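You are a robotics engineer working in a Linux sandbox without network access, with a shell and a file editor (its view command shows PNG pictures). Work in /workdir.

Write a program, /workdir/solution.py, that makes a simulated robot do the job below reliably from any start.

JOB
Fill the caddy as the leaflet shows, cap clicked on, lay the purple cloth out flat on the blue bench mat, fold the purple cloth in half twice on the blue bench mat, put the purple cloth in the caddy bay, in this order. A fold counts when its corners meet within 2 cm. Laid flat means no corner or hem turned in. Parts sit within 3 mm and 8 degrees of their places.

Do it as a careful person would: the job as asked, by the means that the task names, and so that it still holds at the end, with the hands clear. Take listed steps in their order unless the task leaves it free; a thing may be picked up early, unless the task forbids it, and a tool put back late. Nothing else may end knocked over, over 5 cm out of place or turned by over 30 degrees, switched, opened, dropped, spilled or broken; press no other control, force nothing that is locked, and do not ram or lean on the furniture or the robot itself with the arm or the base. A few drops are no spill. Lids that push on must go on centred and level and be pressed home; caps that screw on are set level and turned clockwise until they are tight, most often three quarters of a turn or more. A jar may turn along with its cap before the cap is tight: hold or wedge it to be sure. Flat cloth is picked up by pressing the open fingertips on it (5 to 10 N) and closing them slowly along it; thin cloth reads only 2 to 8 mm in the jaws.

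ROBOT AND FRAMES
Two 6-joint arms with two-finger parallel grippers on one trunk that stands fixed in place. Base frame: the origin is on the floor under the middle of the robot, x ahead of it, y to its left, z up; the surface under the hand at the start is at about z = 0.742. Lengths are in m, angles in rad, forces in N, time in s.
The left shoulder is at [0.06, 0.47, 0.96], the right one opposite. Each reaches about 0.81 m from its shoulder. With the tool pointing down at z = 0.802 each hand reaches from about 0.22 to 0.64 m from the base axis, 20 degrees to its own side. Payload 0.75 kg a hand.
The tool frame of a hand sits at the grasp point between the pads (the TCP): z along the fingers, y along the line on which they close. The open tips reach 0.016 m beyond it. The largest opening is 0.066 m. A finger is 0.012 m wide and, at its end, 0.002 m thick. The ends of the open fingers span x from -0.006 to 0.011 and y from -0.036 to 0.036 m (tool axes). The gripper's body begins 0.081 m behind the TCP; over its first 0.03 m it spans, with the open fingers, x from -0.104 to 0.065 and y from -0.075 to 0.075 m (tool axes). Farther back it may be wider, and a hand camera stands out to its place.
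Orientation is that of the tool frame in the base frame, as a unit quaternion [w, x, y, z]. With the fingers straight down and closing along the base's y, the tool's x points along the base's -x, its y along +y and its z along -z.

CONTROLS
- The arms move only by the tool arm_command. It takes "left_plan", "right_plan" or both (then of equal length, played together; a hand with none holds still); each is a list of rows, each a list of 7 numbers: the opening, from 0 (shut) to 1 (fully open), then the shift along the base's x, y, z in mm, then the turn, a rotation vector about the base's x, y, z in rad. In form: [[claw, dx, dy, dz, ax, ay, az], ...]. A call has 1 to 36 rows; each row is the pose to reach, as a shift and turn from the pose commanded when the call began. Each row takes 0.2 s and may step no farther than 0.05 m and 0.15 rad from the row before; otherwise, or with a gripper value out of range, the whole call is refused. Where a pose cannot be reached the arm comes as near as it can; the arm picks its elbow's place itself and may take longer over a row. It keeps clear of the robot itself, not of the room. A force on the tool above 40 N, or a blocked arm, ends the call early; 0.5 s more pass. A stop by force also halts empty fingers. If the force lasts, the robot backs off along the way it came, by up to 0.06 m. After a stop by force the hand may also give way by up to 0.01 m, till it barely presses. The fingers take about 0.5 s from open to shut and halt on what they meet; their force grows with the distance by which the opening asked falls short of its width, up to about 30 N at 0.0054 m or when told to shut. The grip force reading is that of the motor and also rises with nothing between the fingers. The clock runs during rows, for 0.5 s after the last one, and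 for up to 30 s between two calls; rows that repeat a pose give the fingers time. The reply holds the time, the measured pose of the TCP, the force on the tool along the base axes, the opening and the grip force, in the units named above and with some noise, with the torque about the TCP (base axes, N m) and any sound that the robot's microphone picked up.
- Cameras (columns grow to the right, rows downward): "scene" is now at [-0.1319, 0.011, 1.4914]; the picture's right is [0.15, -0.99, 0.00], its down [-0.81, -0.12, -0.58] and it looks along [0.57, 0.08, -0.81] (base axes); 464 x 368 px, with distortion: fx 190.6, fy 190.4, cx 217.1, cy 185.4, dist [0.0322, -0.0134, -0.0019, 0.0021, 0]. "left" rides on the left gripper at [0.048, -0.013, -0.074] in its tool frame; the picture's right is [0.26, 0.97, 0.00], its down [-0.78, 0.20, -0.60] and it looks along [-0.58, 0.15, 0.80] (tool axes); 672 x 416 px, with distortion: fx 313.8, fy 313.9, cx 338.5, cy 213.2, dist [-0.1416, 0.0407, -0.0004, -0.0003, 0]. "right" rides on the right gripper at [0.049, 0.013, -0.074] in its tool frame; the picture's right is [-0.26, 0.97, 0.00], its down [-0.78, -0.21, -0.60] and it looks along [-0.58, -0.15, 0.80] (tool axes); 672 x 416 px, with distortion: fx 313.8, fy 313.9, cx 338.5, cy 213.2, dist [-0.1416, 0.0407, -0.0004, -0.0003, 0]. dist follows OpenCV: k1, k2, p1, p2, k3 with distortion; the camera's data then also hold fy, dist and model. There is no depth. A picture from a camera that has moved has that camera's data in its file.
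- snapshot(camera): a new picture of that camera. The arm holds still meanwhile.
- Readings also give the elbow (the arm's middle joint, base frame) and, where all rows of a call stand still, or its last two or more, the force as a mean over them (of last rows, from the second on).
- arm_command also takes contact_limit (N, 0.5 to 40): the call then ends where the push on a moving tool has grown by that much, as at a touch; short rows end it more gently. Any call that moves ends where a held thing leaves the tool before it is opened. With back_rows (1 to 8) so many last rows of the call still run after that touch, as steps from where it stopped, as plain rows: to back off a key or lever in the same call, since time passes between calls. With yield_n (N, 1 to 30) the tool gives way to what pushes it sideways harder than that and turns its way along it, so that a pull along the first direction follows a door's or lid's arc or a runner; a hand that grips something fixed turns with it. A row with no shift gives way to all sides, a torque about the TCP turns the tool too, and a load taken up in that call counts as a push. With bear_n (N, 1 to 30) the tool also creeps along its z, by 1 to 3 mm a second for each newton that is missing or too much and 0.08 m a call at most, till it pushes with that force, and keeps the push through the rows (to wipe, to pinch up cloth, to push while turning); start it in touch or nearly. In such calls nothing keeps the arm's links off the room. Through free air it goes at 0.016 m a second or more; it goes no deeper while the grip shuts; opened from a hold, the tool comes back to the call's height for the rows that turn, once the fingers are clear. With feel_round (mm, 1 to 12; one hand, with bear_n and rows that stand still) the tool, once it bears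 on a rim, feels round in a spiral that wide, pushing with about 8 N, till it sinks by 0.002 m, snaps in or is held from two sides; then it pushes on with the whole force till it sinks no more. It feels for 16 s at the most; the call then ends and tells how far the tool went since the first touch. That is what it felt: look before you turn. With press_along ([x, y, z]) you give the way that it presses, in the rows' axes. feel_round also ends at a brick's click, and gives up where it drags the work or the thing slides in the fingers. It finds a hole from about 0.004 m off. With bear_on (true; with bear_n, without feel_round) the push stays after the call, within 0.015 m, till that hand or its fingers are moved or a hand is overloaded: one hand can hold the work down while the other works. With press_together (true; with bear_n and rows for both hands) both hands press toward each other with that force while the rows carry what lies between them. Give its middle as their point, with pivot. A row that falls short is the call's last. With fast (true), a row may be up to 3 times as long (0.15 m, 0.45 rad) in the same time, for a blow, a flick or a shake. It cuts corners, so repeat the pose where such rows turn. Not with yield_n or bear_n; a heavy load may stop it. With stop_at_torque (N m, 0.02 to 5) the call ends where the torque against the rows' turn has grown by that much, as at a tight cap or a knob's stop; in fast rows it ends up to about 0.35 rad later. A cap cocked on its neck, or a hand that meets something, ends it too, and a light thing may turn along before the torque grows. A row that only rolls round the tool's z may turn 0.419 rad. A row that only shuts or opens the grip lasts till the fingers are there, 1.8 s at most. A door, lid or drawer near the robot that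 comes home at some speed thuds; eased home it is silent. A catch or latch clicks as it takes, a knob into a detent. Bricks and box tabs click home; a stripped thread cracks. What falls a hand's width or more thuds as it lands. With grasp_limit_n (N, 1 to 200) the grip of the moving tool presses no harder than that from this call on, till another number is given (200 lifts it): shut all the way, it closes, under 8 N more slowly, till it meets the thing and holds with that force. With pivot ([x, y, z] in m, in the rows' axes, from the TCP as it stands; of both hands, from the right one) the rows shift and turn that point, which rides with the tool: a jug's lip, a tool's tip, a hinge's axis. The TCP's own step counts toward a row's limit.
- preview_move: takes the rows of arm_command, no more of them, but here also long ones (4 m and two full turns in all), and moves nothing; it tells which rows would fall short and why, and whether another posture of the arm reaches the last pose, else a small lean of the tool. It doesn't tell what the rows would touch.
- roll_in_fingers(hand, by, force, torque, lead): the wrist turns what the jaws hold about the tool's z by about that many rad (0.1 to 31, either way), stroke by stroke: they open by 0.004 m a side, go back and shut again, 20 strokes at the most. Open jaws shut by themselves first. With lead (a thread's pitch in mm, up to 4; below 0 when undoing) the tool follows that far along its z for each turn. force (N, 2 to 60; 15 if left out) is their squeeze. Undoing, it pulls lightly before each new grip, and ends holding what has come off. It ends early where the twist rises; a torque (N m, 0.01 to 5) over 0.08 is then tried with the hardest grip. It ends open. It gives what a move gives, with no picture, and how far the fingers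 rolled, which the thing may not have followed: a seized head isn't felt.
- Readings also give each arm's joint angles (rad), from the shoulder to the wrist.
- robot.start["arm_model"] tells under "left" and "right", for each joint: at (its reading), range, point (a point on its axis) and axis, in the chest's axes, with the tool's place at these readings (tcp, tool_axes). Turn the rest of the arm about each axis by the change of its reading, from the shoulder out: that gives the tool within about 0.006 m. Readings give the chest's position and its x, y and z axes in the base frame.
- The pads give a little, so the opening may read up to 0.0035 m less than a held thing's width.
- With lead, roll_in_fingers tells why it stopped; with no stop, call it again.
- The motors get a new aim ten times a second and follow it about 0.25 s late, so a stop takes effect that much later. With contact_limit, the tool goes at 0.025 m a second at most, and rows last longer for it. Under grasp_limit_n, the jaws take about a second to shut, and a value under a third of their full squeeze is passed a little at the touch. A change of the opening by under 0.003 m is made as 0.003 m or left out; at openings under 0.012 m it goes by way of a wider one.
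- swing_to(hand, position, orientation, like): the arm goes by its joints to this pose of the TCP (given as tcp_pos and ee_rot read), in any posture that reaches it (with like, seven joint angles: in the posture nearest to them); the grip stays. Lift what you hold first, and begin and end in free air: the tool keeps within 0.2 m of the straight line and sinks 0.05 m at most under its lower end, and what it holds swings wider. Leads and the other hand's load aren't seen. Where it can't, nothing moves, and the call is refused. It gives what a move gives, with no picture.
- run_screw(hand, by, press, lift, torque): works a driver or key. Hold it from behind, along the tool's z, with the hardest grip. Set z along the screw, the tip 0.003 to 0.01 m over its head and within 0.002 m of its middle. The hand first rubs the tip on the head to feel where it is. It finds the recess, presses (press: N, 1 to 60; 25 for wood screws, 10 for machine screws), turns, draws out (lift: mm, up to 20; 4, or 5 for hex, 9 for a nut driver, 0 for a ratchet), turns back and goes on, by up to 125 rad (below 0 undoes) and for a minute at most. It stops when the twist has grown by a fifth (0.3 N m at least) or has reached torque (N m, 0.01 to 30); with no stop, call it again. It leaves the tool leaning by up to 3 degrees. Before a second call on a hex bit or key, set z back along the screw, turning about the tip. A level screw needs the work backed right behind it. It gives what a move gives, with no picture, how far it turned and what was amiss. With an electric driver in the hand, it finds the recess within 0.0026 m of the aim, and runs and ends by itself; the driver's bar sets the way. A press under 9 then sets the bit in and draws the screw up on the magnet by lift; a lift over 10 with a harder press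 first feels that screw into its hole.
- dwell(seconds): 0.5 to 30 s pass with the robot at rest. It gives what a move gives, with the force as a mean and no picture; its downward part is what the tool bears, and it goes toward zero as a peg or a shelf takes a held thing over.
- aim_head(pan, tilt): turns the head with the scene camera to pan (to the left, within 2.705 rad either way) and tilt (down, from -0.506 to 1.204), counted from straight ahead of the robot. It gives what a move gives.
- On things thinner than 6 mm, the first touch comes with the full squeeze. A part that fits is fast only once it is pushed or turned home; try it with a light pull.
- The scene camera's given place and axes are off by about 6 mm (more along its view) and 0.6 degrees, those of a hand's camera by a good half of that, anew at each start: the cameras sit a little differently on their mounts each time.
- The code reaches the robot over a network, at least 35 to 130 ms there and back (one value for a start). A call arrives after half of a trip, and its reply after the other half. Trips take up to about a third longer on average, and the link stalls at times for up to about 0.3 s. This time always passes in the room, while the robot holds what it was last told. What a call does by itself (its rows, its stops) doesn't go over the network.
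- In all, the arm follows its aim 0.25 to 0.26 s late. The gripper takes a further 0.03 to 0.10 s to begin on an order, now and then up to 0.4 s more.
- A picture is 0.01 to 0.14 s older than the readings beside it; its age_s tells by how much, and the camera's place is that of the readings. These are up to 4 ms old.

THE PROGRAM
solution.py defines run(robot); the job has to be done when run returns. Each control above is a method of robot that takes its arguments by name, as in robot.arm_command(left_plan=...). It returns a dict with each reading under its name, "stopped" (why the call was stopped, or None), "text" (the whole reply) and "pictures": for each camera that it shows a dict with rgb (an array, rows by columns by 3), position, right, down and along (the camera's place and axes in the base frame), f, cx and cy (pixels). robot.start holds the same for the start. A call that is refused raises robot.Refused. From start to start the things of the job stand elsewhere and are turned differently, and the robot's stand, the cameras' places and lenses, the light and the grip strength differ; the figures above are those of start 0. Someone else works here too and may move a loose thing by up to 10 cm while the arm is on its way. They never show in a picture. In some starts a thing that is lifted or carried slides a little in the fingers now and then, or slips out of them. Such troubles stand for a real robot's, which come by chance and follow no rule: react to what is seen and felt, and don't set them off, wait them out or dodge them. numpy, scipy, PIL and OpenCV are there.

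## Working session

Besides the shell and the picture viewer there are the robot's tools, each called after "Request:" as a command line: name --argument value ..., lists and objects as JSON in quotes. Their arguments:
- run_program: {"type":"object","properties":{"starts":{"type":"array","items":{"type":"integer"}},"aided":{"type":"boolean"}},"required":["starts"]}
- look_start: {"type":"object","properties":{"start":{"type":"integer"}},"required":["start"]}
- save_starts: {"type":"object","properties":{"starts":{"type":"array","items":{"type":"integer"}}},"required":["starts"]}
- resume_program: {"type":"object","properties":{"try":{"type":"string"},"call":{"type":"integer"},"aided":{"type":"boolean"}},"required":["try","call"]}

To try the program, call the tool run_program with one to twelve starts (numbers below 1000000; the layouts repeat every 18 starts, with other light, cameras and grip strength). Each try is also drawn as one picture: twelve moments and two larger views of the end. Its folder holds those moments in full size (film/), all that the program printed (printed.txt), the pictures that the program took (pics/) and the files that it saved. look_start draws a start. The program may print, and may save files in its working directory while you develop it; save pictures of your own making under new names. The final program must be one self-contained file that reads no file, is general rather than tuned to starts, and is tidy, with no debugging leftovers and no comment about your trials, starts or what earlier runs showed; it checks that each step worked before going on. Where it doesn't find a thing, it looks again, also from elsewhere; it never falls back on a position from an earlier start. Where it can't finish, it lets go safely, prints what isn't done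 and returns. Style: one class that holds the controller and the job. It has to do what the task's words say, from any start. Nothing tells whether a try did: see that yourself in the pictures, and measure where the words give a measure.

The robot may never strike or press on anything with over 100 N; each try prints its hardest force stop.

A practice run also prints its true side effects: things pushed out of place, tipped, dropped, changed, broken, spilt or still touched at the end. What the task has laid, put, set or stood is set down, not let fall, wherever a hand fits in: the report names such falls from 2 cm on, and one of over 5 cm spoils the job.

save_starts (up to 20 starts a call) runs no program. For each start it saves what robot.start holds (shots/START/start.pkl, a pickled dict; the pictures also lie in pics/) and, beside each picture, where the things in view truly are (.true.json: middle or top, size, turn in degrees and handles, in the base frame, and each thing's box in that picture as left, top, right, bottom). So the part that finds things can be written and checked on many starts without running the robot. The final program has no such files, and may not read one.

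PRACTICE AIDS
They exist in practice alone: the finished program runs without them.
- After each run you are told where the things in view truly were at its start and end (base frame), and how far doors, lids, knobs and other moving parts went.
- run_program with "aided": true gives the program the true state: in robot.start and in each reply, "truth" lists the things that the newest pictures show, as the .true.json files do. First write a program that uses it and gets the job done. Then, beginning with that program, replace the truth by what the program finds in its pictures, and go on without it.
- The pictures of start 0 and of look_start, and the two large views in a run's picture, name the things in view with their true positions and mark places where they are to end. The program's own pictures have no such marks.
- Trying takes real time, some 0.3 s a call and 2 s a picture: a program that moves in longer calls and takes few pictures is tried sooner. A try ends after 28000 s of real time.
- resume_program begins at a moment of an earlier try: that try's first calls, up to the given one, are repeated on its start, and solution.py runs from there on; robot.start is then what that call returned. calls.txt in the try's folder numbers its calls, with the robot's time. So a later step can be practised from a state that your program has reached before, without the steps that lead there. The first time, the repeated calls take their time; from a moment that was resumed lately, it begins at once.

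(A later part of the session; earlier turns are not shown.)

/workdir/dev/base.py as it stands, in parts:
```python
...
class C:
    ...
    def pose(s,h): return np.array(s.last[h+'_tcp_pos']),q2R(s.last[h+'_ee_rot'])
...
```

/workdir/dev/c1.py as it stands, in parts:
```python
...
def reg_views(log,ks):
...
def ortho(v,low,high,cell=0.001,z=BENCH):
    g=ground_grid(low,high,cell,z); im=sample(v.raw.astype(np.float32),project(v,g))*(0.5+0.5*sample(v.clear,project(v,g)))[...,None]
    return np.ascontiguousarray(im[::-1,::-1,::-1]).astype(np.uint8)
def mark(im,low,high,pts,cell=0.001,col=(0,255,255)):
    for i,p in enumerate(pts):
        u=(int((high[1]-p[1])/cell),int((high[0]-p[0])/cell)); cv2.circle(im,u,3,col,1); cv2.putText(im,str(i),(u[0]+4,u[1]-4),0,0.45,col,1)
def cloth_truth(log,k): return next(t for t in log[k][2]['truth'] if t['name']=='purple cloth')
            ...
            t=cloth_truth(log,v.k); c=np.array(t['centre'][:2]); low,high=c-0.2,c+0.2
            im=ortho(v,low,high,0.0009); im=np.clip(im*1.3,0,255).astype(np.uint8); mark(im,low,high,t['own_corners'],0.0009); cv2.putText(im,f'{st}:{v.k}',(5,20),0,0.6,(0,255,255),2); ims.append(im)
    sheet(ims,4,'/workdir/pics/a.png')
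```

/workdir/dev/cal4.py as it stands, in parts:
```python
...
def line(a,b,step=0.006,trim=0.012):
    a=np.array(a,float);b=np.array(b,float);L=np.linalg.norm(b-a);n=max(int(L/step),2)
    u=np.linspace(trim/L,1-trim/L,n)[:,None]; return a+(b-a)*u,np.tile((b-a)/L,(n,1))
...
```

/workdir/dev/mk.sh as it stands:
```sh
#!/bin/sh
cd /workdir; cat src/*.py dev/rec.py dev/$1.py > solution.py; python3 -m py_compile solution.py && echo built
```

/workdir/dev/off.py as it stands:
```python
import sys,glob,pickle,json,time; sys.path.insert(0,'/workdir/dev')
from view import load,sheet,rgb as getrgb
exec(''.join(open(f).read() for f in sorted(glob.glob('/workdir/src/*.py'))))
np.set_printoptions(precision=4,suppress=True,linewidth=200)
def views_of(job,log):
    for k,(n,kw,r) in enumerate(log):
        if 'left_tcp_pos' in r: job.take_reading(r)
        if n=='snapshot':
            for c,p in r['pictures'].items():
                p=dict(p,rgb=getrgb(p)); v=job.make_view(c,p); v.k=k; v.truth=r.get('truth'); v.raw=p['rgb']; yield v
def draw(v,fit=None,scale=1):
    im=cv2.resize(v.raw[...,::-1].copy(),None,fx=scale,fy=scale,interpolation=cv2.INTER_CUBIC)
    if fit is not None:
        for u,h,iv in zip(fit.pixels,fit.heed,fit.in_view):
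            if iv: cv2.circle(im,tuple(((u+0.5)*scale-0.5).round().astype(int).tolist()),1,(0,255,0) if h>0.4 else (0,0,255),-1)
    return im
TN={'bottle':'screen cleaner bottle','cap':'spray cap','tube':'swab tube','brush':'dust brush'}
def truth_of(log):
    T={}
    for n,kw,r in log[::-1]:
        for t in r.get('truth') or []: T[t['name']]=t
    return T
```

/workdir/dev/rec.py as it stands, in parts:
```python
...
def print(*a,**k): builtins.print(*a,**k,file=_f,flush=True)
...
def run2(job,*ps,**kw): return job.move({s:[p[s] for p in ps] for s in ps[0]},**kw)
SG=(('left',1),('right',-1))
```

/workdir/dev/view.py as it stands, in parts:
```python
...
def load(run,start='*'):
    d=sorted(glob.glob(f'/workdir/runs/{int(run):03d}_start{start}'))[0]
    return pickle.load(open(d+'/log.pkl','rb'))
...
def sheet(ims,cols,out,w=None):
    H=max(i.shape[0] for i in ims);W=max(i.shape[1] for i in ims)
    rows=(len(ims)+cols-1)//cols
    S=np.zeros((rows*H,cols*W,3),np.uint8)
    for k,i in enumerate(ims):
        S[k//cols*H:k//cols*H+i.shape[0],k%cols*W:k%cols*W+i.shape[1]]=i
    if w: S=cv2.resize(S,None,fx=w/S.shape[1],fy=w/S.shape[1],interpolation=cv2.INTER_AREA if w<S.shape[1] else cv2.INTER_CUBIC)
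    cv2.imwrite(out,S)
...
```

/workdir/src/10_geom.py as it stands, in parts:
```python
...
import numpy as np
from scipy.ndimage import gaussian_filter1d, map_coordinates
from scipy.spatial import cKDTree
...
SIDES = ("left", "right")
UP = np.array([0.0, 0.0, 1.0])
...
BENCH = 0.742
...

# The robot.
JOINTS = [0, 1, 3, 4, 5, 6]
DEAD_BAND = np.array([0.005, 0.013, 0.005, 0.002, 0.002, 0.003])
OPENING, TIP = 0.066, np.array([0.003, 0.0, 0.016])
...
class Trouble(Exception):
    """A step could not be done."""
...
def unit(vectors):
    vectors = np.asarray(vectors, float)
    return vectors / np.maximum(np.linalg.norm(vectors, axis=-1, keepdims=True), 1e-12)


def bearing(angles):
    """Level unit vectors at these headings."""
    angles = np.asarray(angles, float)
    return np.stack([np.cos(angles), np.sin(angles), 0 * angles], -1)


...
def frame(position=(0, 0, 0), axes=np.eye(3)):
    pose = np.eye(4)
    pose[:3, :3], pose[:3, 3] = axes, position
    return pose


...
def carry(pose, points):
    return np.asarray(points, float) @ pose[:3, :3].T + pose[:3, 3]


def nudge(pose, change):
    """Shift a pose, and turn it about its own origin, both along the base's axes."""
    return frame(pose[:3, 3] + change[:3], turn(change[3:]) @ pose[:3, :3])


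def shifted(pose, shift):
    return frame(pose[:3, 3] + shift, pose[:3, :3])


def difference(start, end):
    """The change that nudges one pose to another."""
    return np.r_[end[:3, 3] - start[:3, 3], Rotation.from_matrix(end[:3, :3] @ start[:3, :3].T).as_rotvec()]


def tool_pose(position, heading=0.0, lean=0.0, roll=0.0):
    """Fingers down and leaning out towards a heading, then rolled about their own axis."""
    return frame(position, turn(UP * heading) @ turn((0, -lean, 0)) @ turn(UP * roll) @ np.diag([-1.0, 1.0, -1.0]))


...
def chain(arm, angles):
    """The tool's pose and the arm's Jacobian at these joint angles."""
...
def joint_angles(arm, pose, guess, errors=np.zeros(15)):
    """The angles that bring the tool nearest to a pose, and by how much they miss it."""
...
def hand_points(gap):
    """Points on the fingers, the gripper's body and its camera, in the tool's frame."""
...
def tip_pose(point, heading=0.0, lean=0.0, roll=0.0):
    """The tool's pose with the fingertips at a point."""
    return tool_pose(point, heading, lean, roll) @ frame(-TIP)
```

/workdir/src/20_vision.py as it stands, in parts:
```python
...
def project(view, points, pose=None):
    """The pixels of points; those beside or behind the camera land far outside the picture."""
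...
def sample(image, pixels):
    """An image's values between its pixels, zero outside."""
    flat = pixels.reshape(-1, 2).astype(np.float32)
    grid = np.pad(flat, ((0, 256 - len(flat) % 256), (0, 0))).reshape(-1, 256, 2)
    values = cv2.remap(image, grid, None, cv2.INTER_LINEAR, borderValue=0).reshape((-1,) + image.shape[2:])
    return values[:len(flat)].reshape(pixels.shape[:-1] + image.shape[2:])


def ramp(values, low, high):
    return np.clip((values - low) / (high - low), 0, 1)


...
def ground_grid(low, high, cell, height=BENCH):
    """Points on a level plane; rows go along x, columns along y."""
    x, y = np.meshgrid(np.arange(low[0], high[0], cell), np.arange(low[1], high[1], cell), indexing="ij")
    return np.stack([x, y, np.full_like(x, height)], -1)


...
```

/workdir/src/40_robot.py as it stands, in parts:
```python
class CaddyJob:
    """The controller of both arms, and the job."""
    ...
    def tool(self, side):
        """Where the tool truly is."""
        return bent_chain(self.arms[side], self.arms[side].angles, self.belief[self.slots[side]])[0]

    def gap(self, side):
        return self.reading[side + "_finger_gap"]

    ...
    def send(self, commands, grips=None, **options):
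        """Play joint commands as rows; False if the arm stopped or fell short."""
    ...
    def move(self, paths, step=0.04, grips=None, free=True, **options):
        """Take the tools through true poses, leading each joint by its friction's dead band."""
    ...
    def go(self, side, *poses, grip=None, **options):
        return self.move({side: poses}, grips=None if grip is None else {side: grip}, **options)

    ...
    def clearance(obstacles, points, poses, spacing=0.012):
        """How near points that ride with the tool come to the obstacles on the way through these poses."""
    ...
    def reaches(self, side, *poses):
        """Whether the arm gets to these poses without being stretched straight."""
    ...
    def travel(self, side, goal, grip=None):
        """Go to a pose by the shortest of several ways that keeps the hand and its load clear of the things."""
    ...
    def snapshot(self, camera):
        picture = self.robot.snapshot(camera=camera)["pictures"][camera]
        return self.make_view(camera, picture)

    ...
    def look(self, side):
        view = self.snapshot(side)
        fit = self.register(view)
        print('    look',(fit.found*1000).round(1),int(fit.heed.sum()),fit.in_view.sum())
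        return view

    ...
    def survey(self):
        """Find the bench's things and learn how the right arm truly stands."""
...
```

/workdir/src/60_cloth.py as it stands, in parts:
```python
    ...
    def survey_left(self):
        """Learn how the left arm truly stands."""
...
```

View /workdir/pics/a.png

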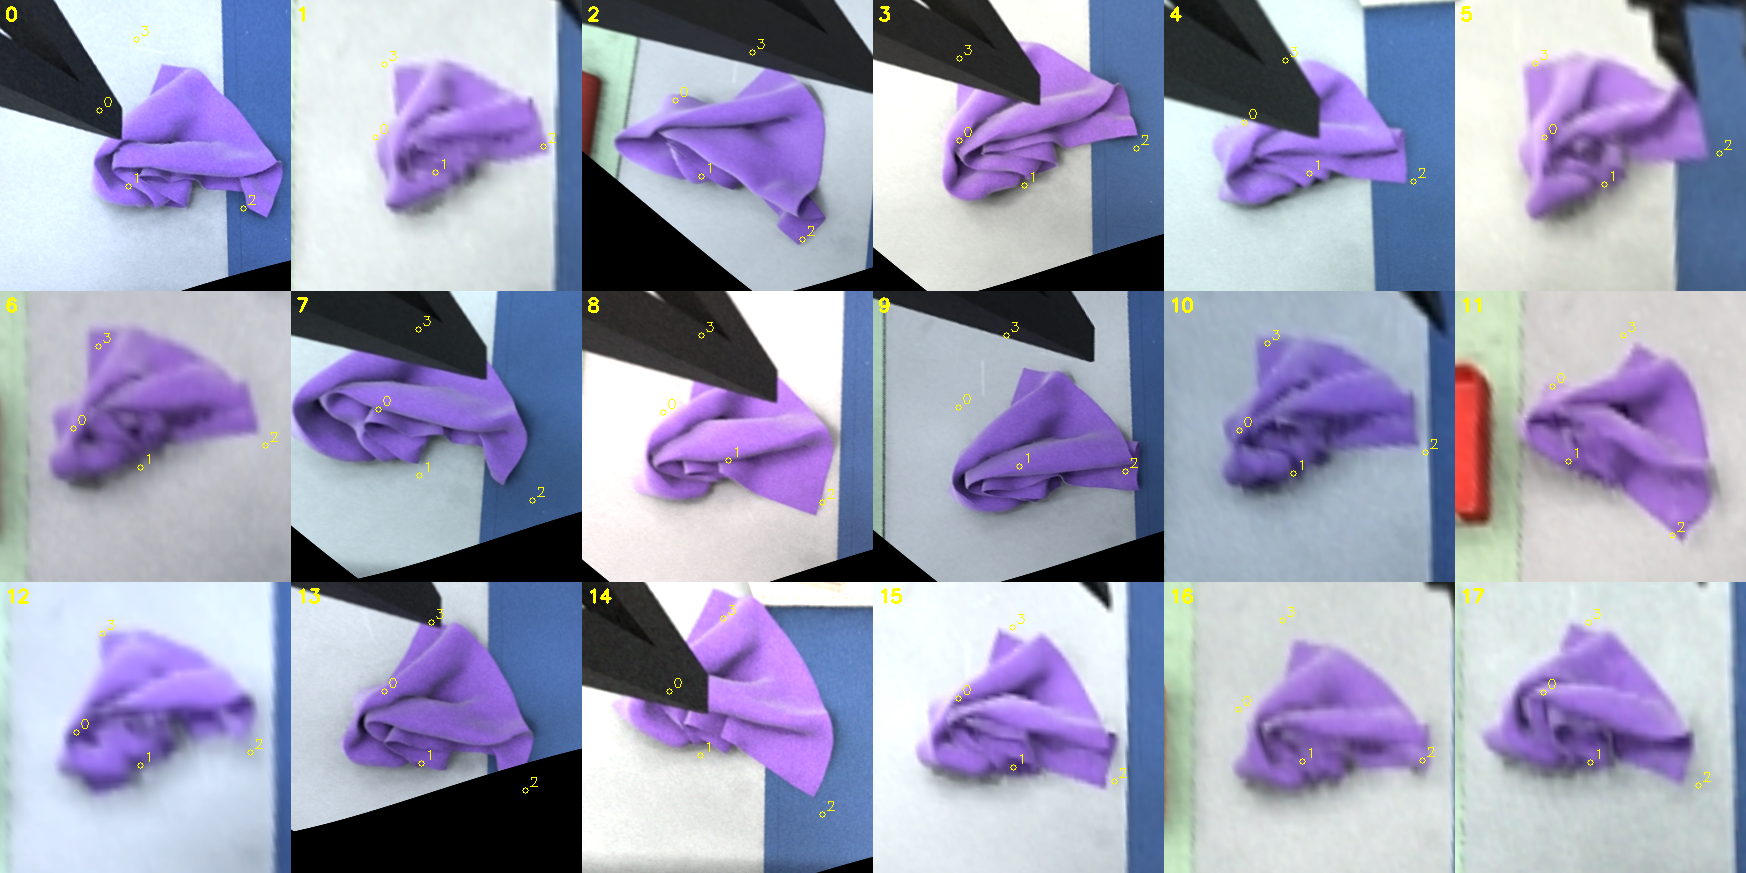

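```bash
cd /workdir; cat > src/30_cloth_vision.py <<'E'


def cloth_outline(views, low=(0.08, -0.6), high=(0.76, 0.7), cell=0.0015):
    """The cloth's outline on the bench, anticlockwise in even steps, and where the pictures confirm it."""
    grid = ground_grid(low, high, cell, BENCH + 0.002)
    cloth, bare = 0.0, 0.0
    for view in views:
        pixels = project(view, grid)
        weight = sample(view.clear, pixels) * (0.3 / np.linalg.norm(grid - view.pose[:3, 3], axis=-1)) ** 3
        purple = sample(view.maps["purple"], pixels)
        cloth = cloth + weight * purple
        bare = bare + weight * (1 - purple) * sample(np.maximum(view.maps["mat"], view.maps["light"]), pixels)
    mask = (cloth > 1.2 * bare + 0.01).astype(np.uint8)
    contours = cv2.findContours(cv2.morphologyEx(mask, cv2.MORPH_OPEN, np.ones((3, 3), np.uint8)),
                                cv2.RETR_EXTERNAL, cv2.CHAIN_APPROX_NONE)[0]
    contour = max(contours, key=cv2.contourArea, default=None)
    if contour is None or cv2.contourArea(contour) * cell ** 2 < 0.001:
        return None
    points = gaussian_filter1d(contour[:, 0, ::-1] * cell + low, 1.0, axis=0, mode="wrap")
    lengths = np.r_[0, np.cumsum(np.linalg.norm(np.roll(points, -1, 0) - points, axis=1))]
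    points = np.transpose([np.interp(np.arange(0, lengths[-1], STITCH), lengths[:-1], values, period=lengths[-1])
                           for values in points.T])
    along = unit(np.roll(points, -2, 0) - np.roll(points, 2, 0))
    outward = np.c_[along[:, 1], -along[:, 0]]
    seen = sample(bare.astype(np.float32), ((points + 0.005 * outward - low) / cell)[:, ::-1]) > 0.01
    return SimpleNamespace(points=points + cell / 2 * outward, seen=seen, area=cv2.contourArea(contour) * cell ** 2,
                           centre=np.argwhere(cv2.drawContours(0 * mask, [contour], 0, 1, -1)).mean(0) * cell + low)


def cloth_corners(outline):
    """The points of an outline that may be corners, best first, each with its hems' directions and straight lengths."""
    points, count = outline.points, len(outline.points)
    ahead, behind = unit(np.roll(points, -6, 0) - points), unit(np.roll(points, 6, 0) - points)
    bend = np.pi - np.arctan2(cross(ahead, behind), np.sum(ahead * behind, 1)) % (2 * np.pi)
    corners = []
    for index in np.flatnonzero((bend > 0.8) & (bend == maximum_filter1d(bend, 11, mode="wrap"))):
        hems, runs, anchors = [], [], []
        for way in (1, -1):
            stretch = points[(index + way * np.arange(2, count // 2)) % count]
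            seen = np.cumprod(outline.seen[(index + way * np.arange(2, count // 2)) % count])
            run = 6
            while run < seen.sum() and np.abs(cross(stretch[:run] - stretch[0], unit(stretch[run] - stretch[0]))).max() < 0.0025:
                run += 1
            near = stretch[:min(run - 1, 20)]
            direction = np.linalg.svd(near - near.mean(0))[2][0]
            hems.append(direction * np.sign(direction @ (near[-1] - near[0])))
            runs.append((run + 2) * STITCH * seen[5])
            anchors.append(near.mean(0))
        angle = np.arctan2(cross(*hems), hems[0] @ hems[1])
        if not 0.35 < angle < 2.3:
            continue
        point = anchors[0] + hems[0] * cross(anchors[1] - anchors[0], hems[1]) / cross(*hems)
        blunt = np.linalg.norm(point - points[index])
        score = (np.exp(-((angle - np.pi / 2) / 0.3) ** 2 / 2) * ramp(blunt, 0.012, 0.003)
                 * np.prod(0.3 + 0.7 * ramp(np.array(runs), 0.015, 0.06)))
        corners.append(SimpleNamespace(point=point if blunt < 0.005 else points[index], index=index, hems=np.array(hems),
                                       runs=np.array(runs), angle=angle, score=score, inward=unit(hems[0] + hems[1])))
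    return sorted(corners, key=lambda corner: -corner.score)
E
python3 - <<'E'
s=open('/workdir/src/10_geom.py').read()
s=s.replace("from scipy.ndimage import gaussian_filter1d, map_coordinates","from scipy.ndimage import gaussian_filter1d, maximum_filter1d")
s=s.replace("\n# The robot.","CLOTH, STITCH = 0.30, 0.002\n\n# The robot.")
s=s.replace("def bearing(angles):",'''def cross(first, second):
    """The cross product of level vectors."""
    return first[..., 0] * second[..., 1] - first[..., 1] * second[..., 0]


def bearing(angles):''')
open('/workdir/src/10_geom.py','w').write(s)
E
cat > dev/c3.py <<'E'
from c1 import *
ims=[]
for spec in sys.argv[1:]:
    run,st,kss=spec.split(':'); log=load(run,st)
    for ks in kss.split(','):
        V=reg_views(log,[int(k) for k in ks.split('+')]); v=V[0]
        t=cloth_truth(log,v.k); C=np.array(t['own_corners']); c=(C[:,:2].max(0)+C[:,:2].min(0))/2; low,high=c-0.2,c+0.2; cell=0.0009
        im=np.max([ortho(x,low,high,cell) for x in V],0); im=np.clip(im*1.3,0,255).astype(np.uint8); mark(im,low,high,C,cell)
        cv2.putText(im,f'{st}:{ks} open {t["lies_open"]}',(5,20),0,0.6,(0,255,255),2)
        o=cloth_outline(V); px=lambda p:(int((high[1]-p[1])/cell),int((high[0]-p[0])/cell))
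        if o is not None:
            for p,s in zip(o.points[::2],o.seen[::2]): cv2.circle(im,px(p),0,(0,255,0) if s else (0,0,255),-1)
            for k in cloth_corners(o):
                for h,r in zip(k.hems,k.runs): cv2.line(im,px(k.point),px(k.point+h*min(r,0.06)),(255,255,255),1)
                cv2.putText(im,f'{k.score:.2f}',px(k.point-0.012*k.inward),0,0.45,(0,0,255),1)
            cv2.putText(im,f'area {o.area/0.09:.2f}',(5,40),0,0.5,(0,255,255),1)
        ims.append(im)
sheet(ims,4,'/workdir/pics/a.png')
E
python3 dev/c3.py 9:1:23,33 9:2:23,38 9:11:23,33 13:11:35
```

```text
(no output)
```

View /workdir/pics/a.png

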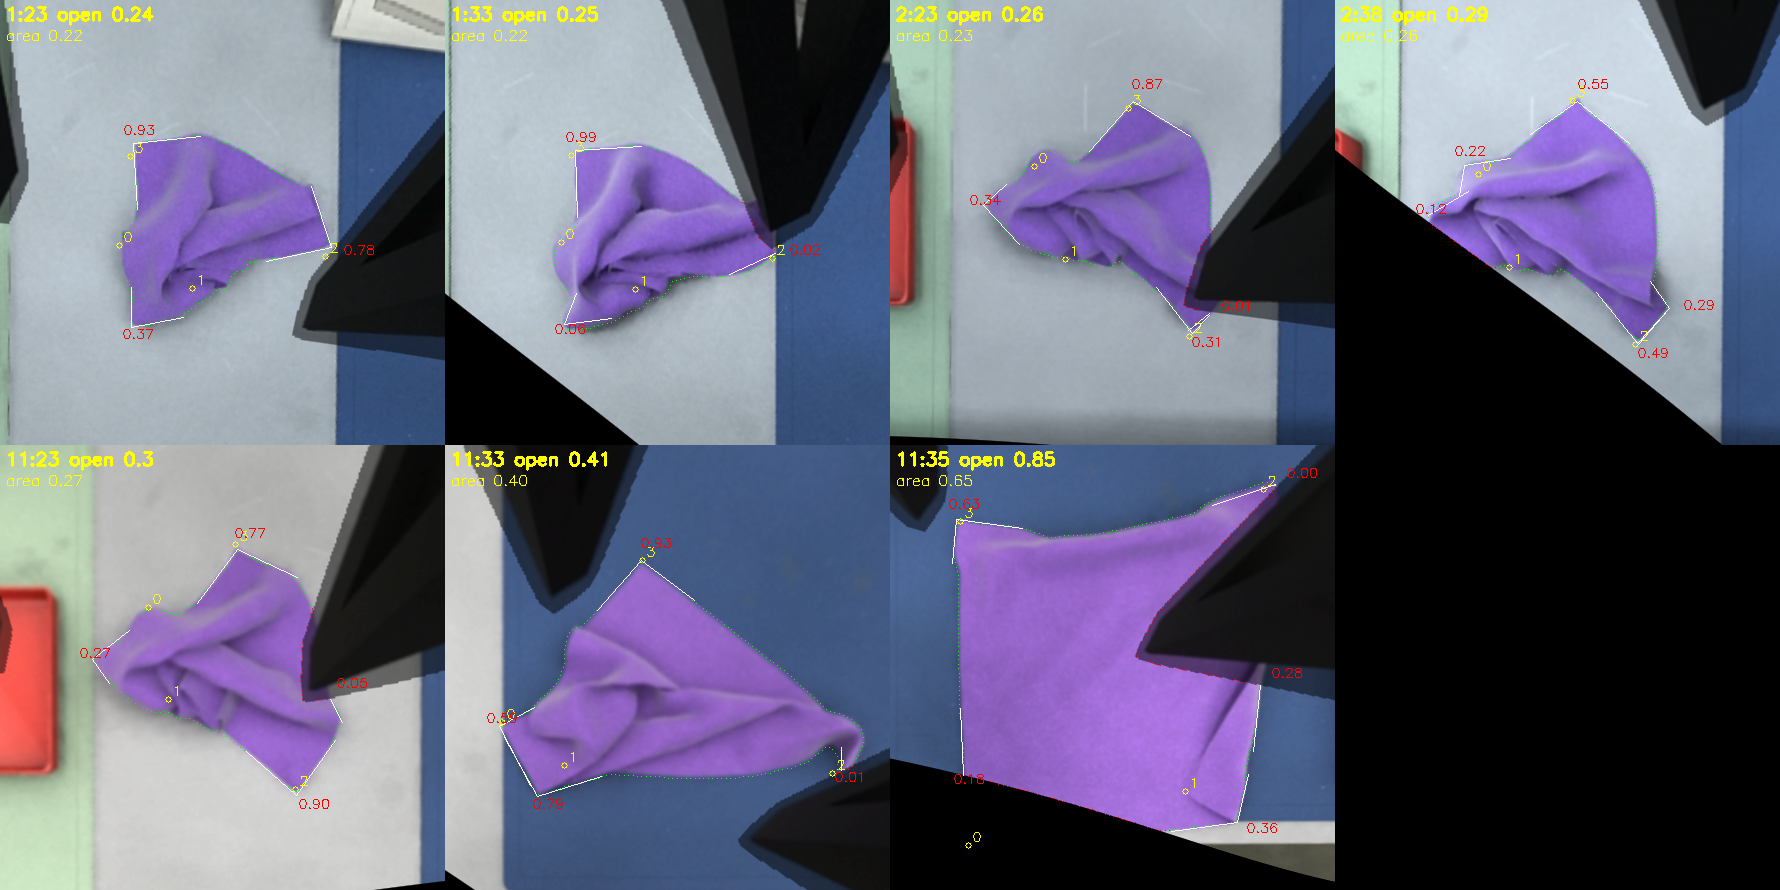

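```bash
cd /workdir; python3 - <<'E'
s=open('src/60_cloth.py').read()
s=s[:s.index('    def bear')]+'''    def view_cloth(self, side, centre):
        """Take two pictures of the cloth from above and trace its outline."""
        arm, target, views = self.arms[side], np.r_[centre, BENCH], []
        for swing in (-0.45, 0.45):
            for lean in np.arange(-0.2, 0.7, 0.1):
                camera = tool_pose((0, 0, 0), self.heading(side, target) + swing, lean) @ arm.mount
                ray = camera[:3, :3] @ (0, -0.28, 1)
                pose = frame(target + ray * 0.39 / ray[2], camera[:3, :3]) @ np.linalg.inv(arm.mount)
                if self.reaches(side, pose):
                    break
            self.travel(side, pose, grip=1.0)
            views.append(self.look(side))
        return cloth_outline(views)

    def touch_pose(self, side, point, headings, gap=0.0):
        """The steepest pose at one of these headings that sets the fingertips on a point with room to spare."""
        obstacles, points, best = self.obstacles(), hand_points(gap), (-np.inf, None)
        for lean in np.arange(0.0, 0.8, 0.1):
            for heading in headings:
                pose = tip_pose((*point, BENCH + 0.002), heading, lean)
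                way = [shifted(pose, UP * 0.06), shifted(pose, UP * 0.004)]
                room = self.clearance(obstacles, points, way)
                if room > best[0] and self.reaches(side, *way):
                    best = room + 0.001, pose
                    if room > 0.008:
                        return pose
        if best[0] < 0.003:
            raise Trouble("the cloth is out of reach")
        return best[1]

    def bear(self, changes, grips=None, force=6):
        """Keep the fingertips pressed down through rows of shifts and turns about them."""
        commands = {}
        for side, rows in changes.items():
            arm = self.arms[side]
            tips = chain(arm, arm.command)[0] @ frame(TIP)
            commands[side] = [joint_angles(arm, nudge(tips, row) @ frame(-TIP), arm.command)[0] for row in rows]
        return self.send(commands, grips, bear_n=force, press_along=[0, 0, -1])

    def press(self, poses, force=6, level=False):
        """Set the fingertips down and press them on the cloth, both alike if asked."""
        self.move({side: [shifted(pose, UP * 0.006)] for side, pose in poses.items()}, step=0.015)
        self.bear({side: np.zeros((6, 6)) for side in poses}, force=force)
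        for _ in range(3 * level):
            axes = {side: self.tool(side)[:3, 1] for side in poses}
            turns = {side: np.cross(UP, axis) * (axis[2] + 0.004 * np.sign(axis[2]))
                     for side, axis in axes.items() if abs(axis[2]) > 0.007}
            if turns:
                self.bear({side: [np.r_[0, 0, 0, change]] * 3 for side, change in turns.items()}, force=force)
        print('    pressed',[(difference(pose,self.tool(side))*1000).round(1) for side,pose in poses.items()])

    def lift(self, sides, height=0.06):
        self.move({side: [shifted(self.tool(side), UP * height)] for side in sides}, step=0.015)

    def close_up(self, side, corner):
        """A corner as the hand's camera shows it from close by, placed as the arm's readings see it."""
        view = self.look(side)
        view.pose = self.tool(side) @ self.arms[side].mount
        outline = cloth_outline([view], corner.point - 0.12, corner.point + 0.12, 0.001)
        near = [found for found in (cloth_corners(outline) if outline else [])
                if np.linalg.norm(found.point - corner.point) < 0.022 and found.inward @ corner.inward > 0.85]
        print('    close',[((found.point-corner.point)*1000).round(1) for found in near])
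        return near[0] if near else corner

    def slide(self, corners, goals):
        """Press a fingertip on each of these corners and draw it along the bench."""
        starts, ends = {}, {}
        for side, corner in corners.items():
            def pose_at(point):
                return self.touch_pose(side, point, self.heading(side, np.r_[point, 0]) + np.array([0, 0.5, -0.5]))
            self.travel(side, shifted(pose_at(corner.point), UP * 0.075), grip=0.7)
            corner = self.close_up(side, corner)
            starts[side], ends[side] = pose_at(corner.point + 0.018 * corner.inward), pose_at(goals[side])
            self.go(side, shifted(starts[side], UP * 0.04), grip=0.0, step=0.01)
        self.press(starts, 5)
        self.move({side: [pose] for side, pose in ends.items()}, step=0.012, free=False, bear_n=5, press_along=[0, 0, -1])
        print('    slid',[(difference(pose,self.tool(side))*1000).round(1) for side,pose in ends.items()])
        self.lift(corners, 0.08)

    def pinch(self, poses, width, force=6):
        """Press the open fingertips on the cloth and close them slowly along it."""
        self.press(poses, force, level=True)
        grips = np.r_[np.linspace(width / OPENING, 0, int(width / 0.0045) + 1)[1:], 0, 0]
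        self.bear({side: np.zeros((len(grips), 6)) for side in poses}, dict.fromkeys(poses, grips), force)
        print('    pinched',[((difference(pose,self.tool(side))*1000).round(1),self.gap(side)) for side,pose in poses.items()])
        self.lift(poses, 0.03)
'''
open('src/60_cloth.py','w').write(s)
E
cat > dev/e9.py <<'E'
def near(outline,p):
    cs=cloth_corners(outline); c=min(cs,key=lambda c:np.linalg.norm(c.point-p[:2]))
    print('   corner',c.point,'off',((c.point-p[:2])*1000).round(0),'score',round(c.score,2),'runs',c.runs,'rank',[x is c for x in cs].index(True))
    if np.linalg.norm(c.point-p[:2])>0.03:
        q=outline.points[np.argmin(np.linalg.norm(outline.points-p[:2],axis=1))]; i=unit(outline.centre-q)
        c=SimpleNamespace(point=q,inward=i,hems=np.array([i,i]))
    return c
def hang(job,r,o,C,cy,x0,w=0.048):
    poses={}
    for s,k,h in (('right',2,1),('left',3,0)):
        c=near(o,C[k])
        def pose_for(c):
            B,A=c.hems[h],c.hems[1-h]; A=np.array([-B[1],B[0]])*np.sign(cross(B,c.inward))
            return job.touch_pose(s,c.point+B*(0.008+w/2)+A*0.012,[np.arctan2(A[1],A[0])],w)
        job.travel(s,shifted(pose_for(c),UP*0.07),grip=w/OPENING)
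        poses[s]=pose_for(job.close_up(s,c))
    job.pinch(poses,w)
    for s in SIDES: job.snapshot(s)
    tips={s:carry(job.tool(s),TIP) for s in SIDES}; half=np.linalg.norm(tips['left']-tips['right'])/2; print('   half',half)
    def both(x,z,lean=0.0): return {s:tip_pose((x,cy+sg*half,z),-sg*np.pi/2,lean) for s,sg in SG}
    xe=x0+0.3-0.056-0.01
    job.lift(SIDES,0.05)
    run2(job,both(x0+0.1,0.98,0.2),both(x0-0.03,1.04,0.2),step=0.03); job.snapshot('scene'); corners(r)
    end={s:job.touch_pose(s,(xe+0.03,cy+sg*half),[-sg*np.pi/2],w) for s,sg in SG}; end={s:shifted(p,(-0.03,0,0)) for s,p in end.items()}
    run2(job,both(x0-0.03,1.0,0.2),{s:shifted(p,(-0.04,0,0.03)) for s,p in end.items()},step=0.02)
    job.press(end,3); job.snapshot('scene'); corners(r)
    n=10; job.bear({s:[np.array([0.04,sg*0.006,0,0,0,0])*(i+1)/n for i in range(n)] for s,sg in SG},{s:np.linspace(0,w/OPENING,n+1)[1:] for s in SIDES},3)
    job.lift(SIDES,0.08)
def main(r):
    job=CaddyJob(r); r.job=job
    job.survey(); job.travel('right',tool_pose((0.3,-0.45,1.0))); job.survey_left()
    mat=job.belief[30:32]; cy=np.clip(0,mat[1]+0.09,mat[1]+0.18); x0=mat[0]-0.29+0.008
    o=job.view_cloth('left',r.truth['purple cloth']['centre'][:2]); C=corners(r)
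    job.slide({'left':near(o,C[2])},{'left':np.array([x0+0.10,max(cy-0.12,-0.12)])})
    o=job.view_cloth('left',(x0+0.15,cy+0.03)); C=corners(r)
    job.slide({'left':near(o,C[3]),'right':near(o,C[2])},{s:np.array([x0+0.26,cy+sg*0.15]) for s,sg in SG})
    job.travel('right',tool_pose((0.3,-0.45,1.0)))
    o=job.view_cloth('left',(x0+0.15,cy)); C=corners(r)
    hang(job,r,o,C,cy,x0)
    job.travel('right',tool_pose((0.3,-0.45,1.0)))
    o=job.view_cloth('left',(x0+0.15,cy)); C=corners(r)
E
dev/mk.sh e9
```

```text
built
```

Request:
run_program --starts '[1,2,11,17]' --aided true

```text
start 1: the program ran to its end; ended at 69 s after 39 calls; force stops 0; side effects: none; picture: runs/015_start1/film.png
truly, at the start (base frame, m): screen cleaner bottle middle [0.648, -0.327, 0.791], turned -80.0 degrees; swab tube middle [0.531, -0.343, 0.784], turned -100.0 degrees; dust brush middle [0.499, -0.453, 0.793], turned -108.0 degrees; spray cap middle [0.611, -0.434, 0.756], turned 99.0 degrees; purple cloth middle [0.441, 0.315, 0.755], its own corners [[0.45, 0.382, 0.748], [0.411, 0.316, 0.741], [0.44, 0.197, 0.741], [0.53, 0.372, 0.741]], 24% lying open; blue bench mat top [0.455, -0.15, 0.742], turned -90.0 degrees; caddy bay top [0.301, -0.335, 0.746], turned -90.0 degrees; cleaning caddy middle [0.335, -0.335, 0.757], turned -90.0 degrees; slim battery middle [0.53, -0.665, 0.756], turned -90.0 degrees
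truly, at the end (base frame, m): screen cleaner bottle middle [0.648, -0.327, 0.791], turned -80.0 degrees; swab tube middle [0.531, -0.343, 0.784], turned -100.0 degrees; dust brush middle [0.499, -0.453, 0.793], turned -108.0 degrees; spray cap middle [0.611, -0.434, 0.756], turned 99.0 degrees; purple cloth middle [0.441, 0.312, 0.754], its own corners [[0.451, 0.382, 0.75], [0.411, 0.315, 0.741], [0.445, 0.191, 0.741], [0.531, 0.373, 0.741]], 25% lying open; blue bench mat top [0.455, -0.15, 0.742], turned -90.0 degrees; caddy bay top [0.301, -0.335, 0.746], turned -90.0 degrees; red scrap tray middle [0.38, 0.57, 0.754], turned -90.0 degrees; cleaning caddy middle [0.335, -0.335, 0.757], turned -90.0 degrees; leaflet middle [0.69, -0.021, 0.875], turned -98.0 degrees; slim battery middle [0.53, -0.665, 0.756], turned -90.0 degrees; back cover middle [0.385, -0.755, 0.748], turned -95.0 degrees; orange bumper middle [0.446, 0.795, 0.771], turned -90.0 degrees
^^^^^^^^^^^^^^^^^^^^^^^^^^^^^^^^^^^^^
  File "solution.py", line 1101, in slide
    self.travel(side, shifted(pose_at(corner.point), UP * 0.075), grip=0.7)
                              ~~~~~~~^^^^^^^^^^^^^^
  File "solution.py", line 1100, in pose_at
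    return self.touch_pose(side, point, self.heading(side, np.r_[point, 0]) + np.array([0, 0.5, -0.5]))
           ~~~~~~~~~~~~~~~^^^^^^^^^^^^^^^^^^^^^^^^^^^^^^^^^^^^^^^^^^^^^^^^^^^^^^^^^^^^^^^^^^^^^^^^^^^^^
  File "solution.py", line 1058, in touch_pose
    raise Trouble("the cloth is out of reach")
<run_path>.Trouble: the cloth is out of reach

start 2: the program ran to its end; ended at 103 s after 51 calls; force stops 1, the hardest at 46 N; side effects: none; picture: runs/015_start2/film.png
truly, at the start (base frame, m): screen cleaner bottle middle [0.667, -0.368, 0.791], turned 75.0 degrees; swab tube middle [0.611, -0.435, 0.784], turned -158.0 degrees; dust brush middle [0.513, -0.465, 0.793], turned -114.0 degrees; spray cap middle [0.558, -0.4, 0.756], turned -14.0 degrees; purple cloth middle [0.383, 0.35, 0.755], its own corners [[0.433, 0.407, 0.746], [0.349, 0.379, 0.741], [0.28, 0.267, 0.741], [0.485, 0.322, 0.741]], 26% lying open; blue bench mat top [0.455, -0.15, 0.742], turned -90.0 degrees; caddy bay top [0.301, -0.335, 0.746], turned -90.0 degrees; cleaning caddy middle [0.335, -0.335, 0.757], turned -90.0 degrees; leaflet middle [0.657, -0.084, 0.875], turned -105.0 degrees
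truly, at the end (base frame, m): screen cleaner bottle middle [0.667, -0.368, 0.791], turned 75.0 degrees; swab tube middle [0.611, -0.435, 0.784], turned -158.0 degrees; dust brush middle [0.513, -0.465, 0.793], turned -114.0 degrees; spray cap middle [0.558, -0.4, 0.756], turned -14.0 degrees; purple cloth middle [0.395, 0.304, 0.753], its own corners [[0.442, 0.4, 0.741], [0.35, 0.381, 0.741], [0.278, 0.197, 0.741], [0.515, 0.196, 0.741]], 40% lying open; blue bench mat top [0.455, -0.15, 0.742], turned -90.0 degrees; caddy bay top [0.301, -0.335, 0.746], turned -90.0 degrees; cleaning caddy middle [0.335, -0.335, 0.757], turned -90.0 degrees; slim battery middle [0.53, -0.665, 0.756], turned -90.0 degrees; back cover middle [0.385, -0.755, 0.748], turned -95.0 degrees; leaflet middle [0.657, -0.084, 0.875], turned -105.0 degrees
    ~~~~^^^
  File "solution.py", line 1217, in main
    hang(job,r,o,C,cy,x0)
    ~~~~^^^^^^^^^^^^^^^^^
  File "solution.py", line 1193, in hang
    job.travel(s,shifted(pose_for(c),UP*0.07),grip=w/OPENING)
                         ~~~~~~~~^^^
  File "solution.py", line 1192, in pose_for
    return job.touch_pose(s,c.point+B*(0.008+w/2)+A*0.012,[np.arctan2(A[1],A[0])],w)
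           ~~~~~~~~~~~~~~^^^^^^^^^^^^^^^^^^^^^^^^^^^^^^^^^^^^^^^^^^^^^^^^^^^^^^^^^^^
  File "solution.py", line 1058, in touch_pose
    raise Trouble("the cloth is out of reach")
<run_path>.Trouble: the cloth is out of reach

start 11: the program ran to its end; ended at 73 s after 39 calls; force stops 1, the hardest at 46 N; side effects: none; picture: runs/015_start11/film.png
truly, at the start (base frame, m): screen cleaner bottle middle [0.661, -0.244, 0.791], turned 107.0 degrees; swab tube middle [0.62, -0.195, 0.784], turned 104.0 degrees; dust brush middle [0.663, -0.35, 0.793], turned -111.0 degrees; spray cap middle [0.616, -0.41, 0.756], turned -122.0 degrees; purple cloth middle [0.493, 0.431, 0.755], its own corners [[0.548, 0.484, 0.748], [0.465, 0.466, 0.741], [0.384, 0.352, 0.741], [0.604, 0.406, 0.741]], 30% lying open; blue bench mat top [0.555, -0.1, 0.742], turned -90.0 degrees; caddy bay top [0.401, -0.285, 0.746], turned -90.0 degrees; back cover middle [0.485, -0.705, 0.748], turned -95.0 degrees; phone frame middle [0.485, -0.805, 0.745], turned -86.0 degrees
truly, at the end (base frame, m): screen cleaner bottle middle [0.661, -0.244, 0.791], turned 107.0 degrees; swab tube middle [0.62, -0.195, 0.784], turned 104.0 degrees; dust brush middle [0.663, -0.35, 0.793], turned -111.0 degrees; spray cap middle [0.616, -0.41, 0.756], turned -122.0 degrees; purple cloth middle [0.483, 0.394, 0.752], its own corners [[0.539, 0.462, 0.741], [0.459, 0.459, 0.741], [0.387, 0.242, 0.741], [0.611, 0.397, 0.741]], 39% lying open; blue bench mat top [0.555, -0.1, 0.742], turned -90.0 degrees; caddy bay top [0.401, -0.285, 0.746], turned -90.0 degrees; red scrap tray middle [0.48, 0.62, 0.754], turned -90.0 degrees; cleaning caddy middle [0.435, -0.285, 0.757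], turned -90.0 degrees; back cover middle [0.485, -0.705, 0.748], turned -95.0 degrees; slim battery middle [0.63, -0.615, 0.756], turned -90.0 degrees
^^^^^^^^^^^^^^^^^^^^^^^^^^^^^^^^^^^^^
  File "solution.py", line 1101, in slide
    self.travel(side, shifted(pose_at(corner.point), UP * 0.075), grip=0.7)
                              ~~~~~~~^^^^^^^^^^^^^^
  File "solution.py", line 1100, in pose_at
    return self.touch_pose(side, point, self.heading(side, np.r_[point, 0]) + np.array([0, 0.5, -0.5]))
           ~~~~~~~~~~~~~~~^^^^^^^^^^^^^^^^^^^^^^^^^^^^^^^^^^^^^^^^^^^^^^^^^^^^^^^^^^^^^^^^^^^^^^^^^^^^^
  File "solution.py", line 1058, in touch_pose
    raise Trouble("the cloth is out of reach")
<run_path>.Trouble: the cloth is out of reach

start 17: the program ran to its end; ended at 98 s after 51 calls; force stops 1, the hardest at 40 N; side effects: none; picture: runs/015_start17/film.png
truly, at the start (base frame, m): screen cleaner bottle middle [0.605, -0.136, 0.791], turned 180.0 degrees; swab tube middle [0.602, -0.365, 0.784], turned 58.0 degrees; dust brush middle [0.673, -0.45, 0.793], turned -91.0 degrees; spray cap middle [0.606, -0.421, 0.756], turned 139.0 degrees; purple cloth middle [0.393, 0.303, 0.76], its own corners [[0.432, 0.366, 0.745], [0.355, 0.314, 0.741], [0.329, 0.195, 0.746], [0.509, 0.316, 0.741]], 27% lying open; blue bench mat top [0.505, -0.2, 0.742], turned -90.0 degrees; caddy bay top [0.351, -0.385, 0.746], turned -90.0 degrees; cleaning caddy middle [0.385, -0.385, 0.757], turned -90.0 degrees; leaflet middle [0.742, -0.181, 0.875], turned -90.0 degrees
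truly, at the end (base frame, m): screen cleaner bottle middle [0.605, -0.136, 0.791], turned 180.0 degrees; swab tube middle [0.602, -0.365, 0.784], turned 58.0 degrees; dust brush middle [0.673, -0.45, 0.793], turned -91.0 degrees; spray cap middle [0.606, -0.421, 0.756], turned 139.0 degrees; purple cloth middle [0.407, 0.254, 0.756], its own corners [[0.452, 0.362, 0.741], [0.355, 0.315, 0.741], [0.315, 0.146, 0.741], [0.509, 0.148, 0.743]], 32% lying open; blue bench mat top [0.505, -0.2, 0.742], turned -90.0 degrees; caddy bay top [0.351, -0.385, 0.746], turned -90.0 degrees; cleaning caddy middle [0.385, -0.385, 0.757], turned -90.0 degrees
    ~~~~^^^
  File "solution.py", line 1217, in main
    hang(job,r,o,C,cy,x0)
    ~~~~^^^^^^^^^^^^^^^^^
  File "solution.py", line 1193, in hang
    job.travel(s,shifted(pose_for(c),UP*0.07),grip=w/OPENING)
                         ~~~~~~~~^^^
  File "solution.py", line 1192, in pose_for
    return job.touch_pose(s,c.point+B*(0.008+w/2)+A*0.012,[np.arctan2(A[1],A[0])],w)
           ~~~~~~~~~~~~~~^^^^^^^^^^^^^^^^^^^^^^^^^^^^^^^^^^^^^^^^^^^^^^^^^^^^^^^^^^^
  File "solution.py", line 1058, in touch_pose
    raise Trouble("the cloth is out of reach")
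<run_path>.Trouble: the cloth is out of reach
```

```bash
cd /workdir; ls; ls src dev runs; wc -l src/*.py dev/*.py
```

```text
__pycache__
dev
log.txt
pics
runs
shots
solution.py
src
start0
dev:
ba1.py
ba2.py
base.py
bav.pkl
c1.py
c2.py
c3.py
cal1.py
cal2.py
cal3.py
cal4.py
cal5.py
cal6.py
col1.py
e1.py
e2.py
e3.py
e4.py
e5.py
e6.py
e7.py
e8.py
e9.py
finger.pkl
fr1.py
id1.py
id2.py
kin.py
lay.py
lg.sh
mk.sh
off.py
poses.pkl
pv.pkl
rec.py
t1.py
t2.py
t3.py
t4.py
t5.py
t6.py
t7.py
t8.py
view.py

runs:
002_start16
003_start16
004_start10
004_start16
004_start3
005_start12
006_start0
006_start14
007_start0
007_start14
007_start16
008_start14
009_start1
009_start11
009_start2
010_start11
011_start11
012_start11
013_start11
014_start11
015_start1
015_start11
015_start17
015_start2

src:
10_geom.py
20_vision.py
30_cloth_vision.py
40_robot.py
50_parts.py
60_cloth.py
   205 src/10_geom.py
   264 src/20_vision.py
    58 src/30_cloth_vision.py
   306 src/40_robot.py
   181 src/50_parts.py
   102 src/60_cloth.py
    58 dev/ba1.py
    41 dev/ba2.py
    66 dev/base.py
    29 dev/c1.py
    17 dev/c2.py
    18 dev/c3.py
    21 dev/cal1.py
    20 dev/cal2.py
    72 dev/cal3.py
    76 dev/cal4.py
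    26 dev/cal5.py
    14 dev/cal6.py
    22 dev/col1.py
    31 dev/e1.py
    24 dev/e2.py
    23 dev/e3.py
    48 dev/e4.py
     6 dev/e5.py
    10 dev/e6.py
    32 dev/e7.py
    21 dev/e8.py
    41 dev/e9.py
    20 dev/fr1.py
    27 dev/id1.py
    10 dev/id2.py
    29 dev/kin.py
    10 dev/lay.py
    22 dev/off.py
    62 dev/rec.py
    10 dev/t1.py
    19 dev/t2.py
    13 dev/t3.py
    22 dev/t4.py
    28 dev/t5.py
    17 dev/t6.py
    18 dev/t7.py
    10 dev/t8.py
    35 dev/view.py
  2184 total
```

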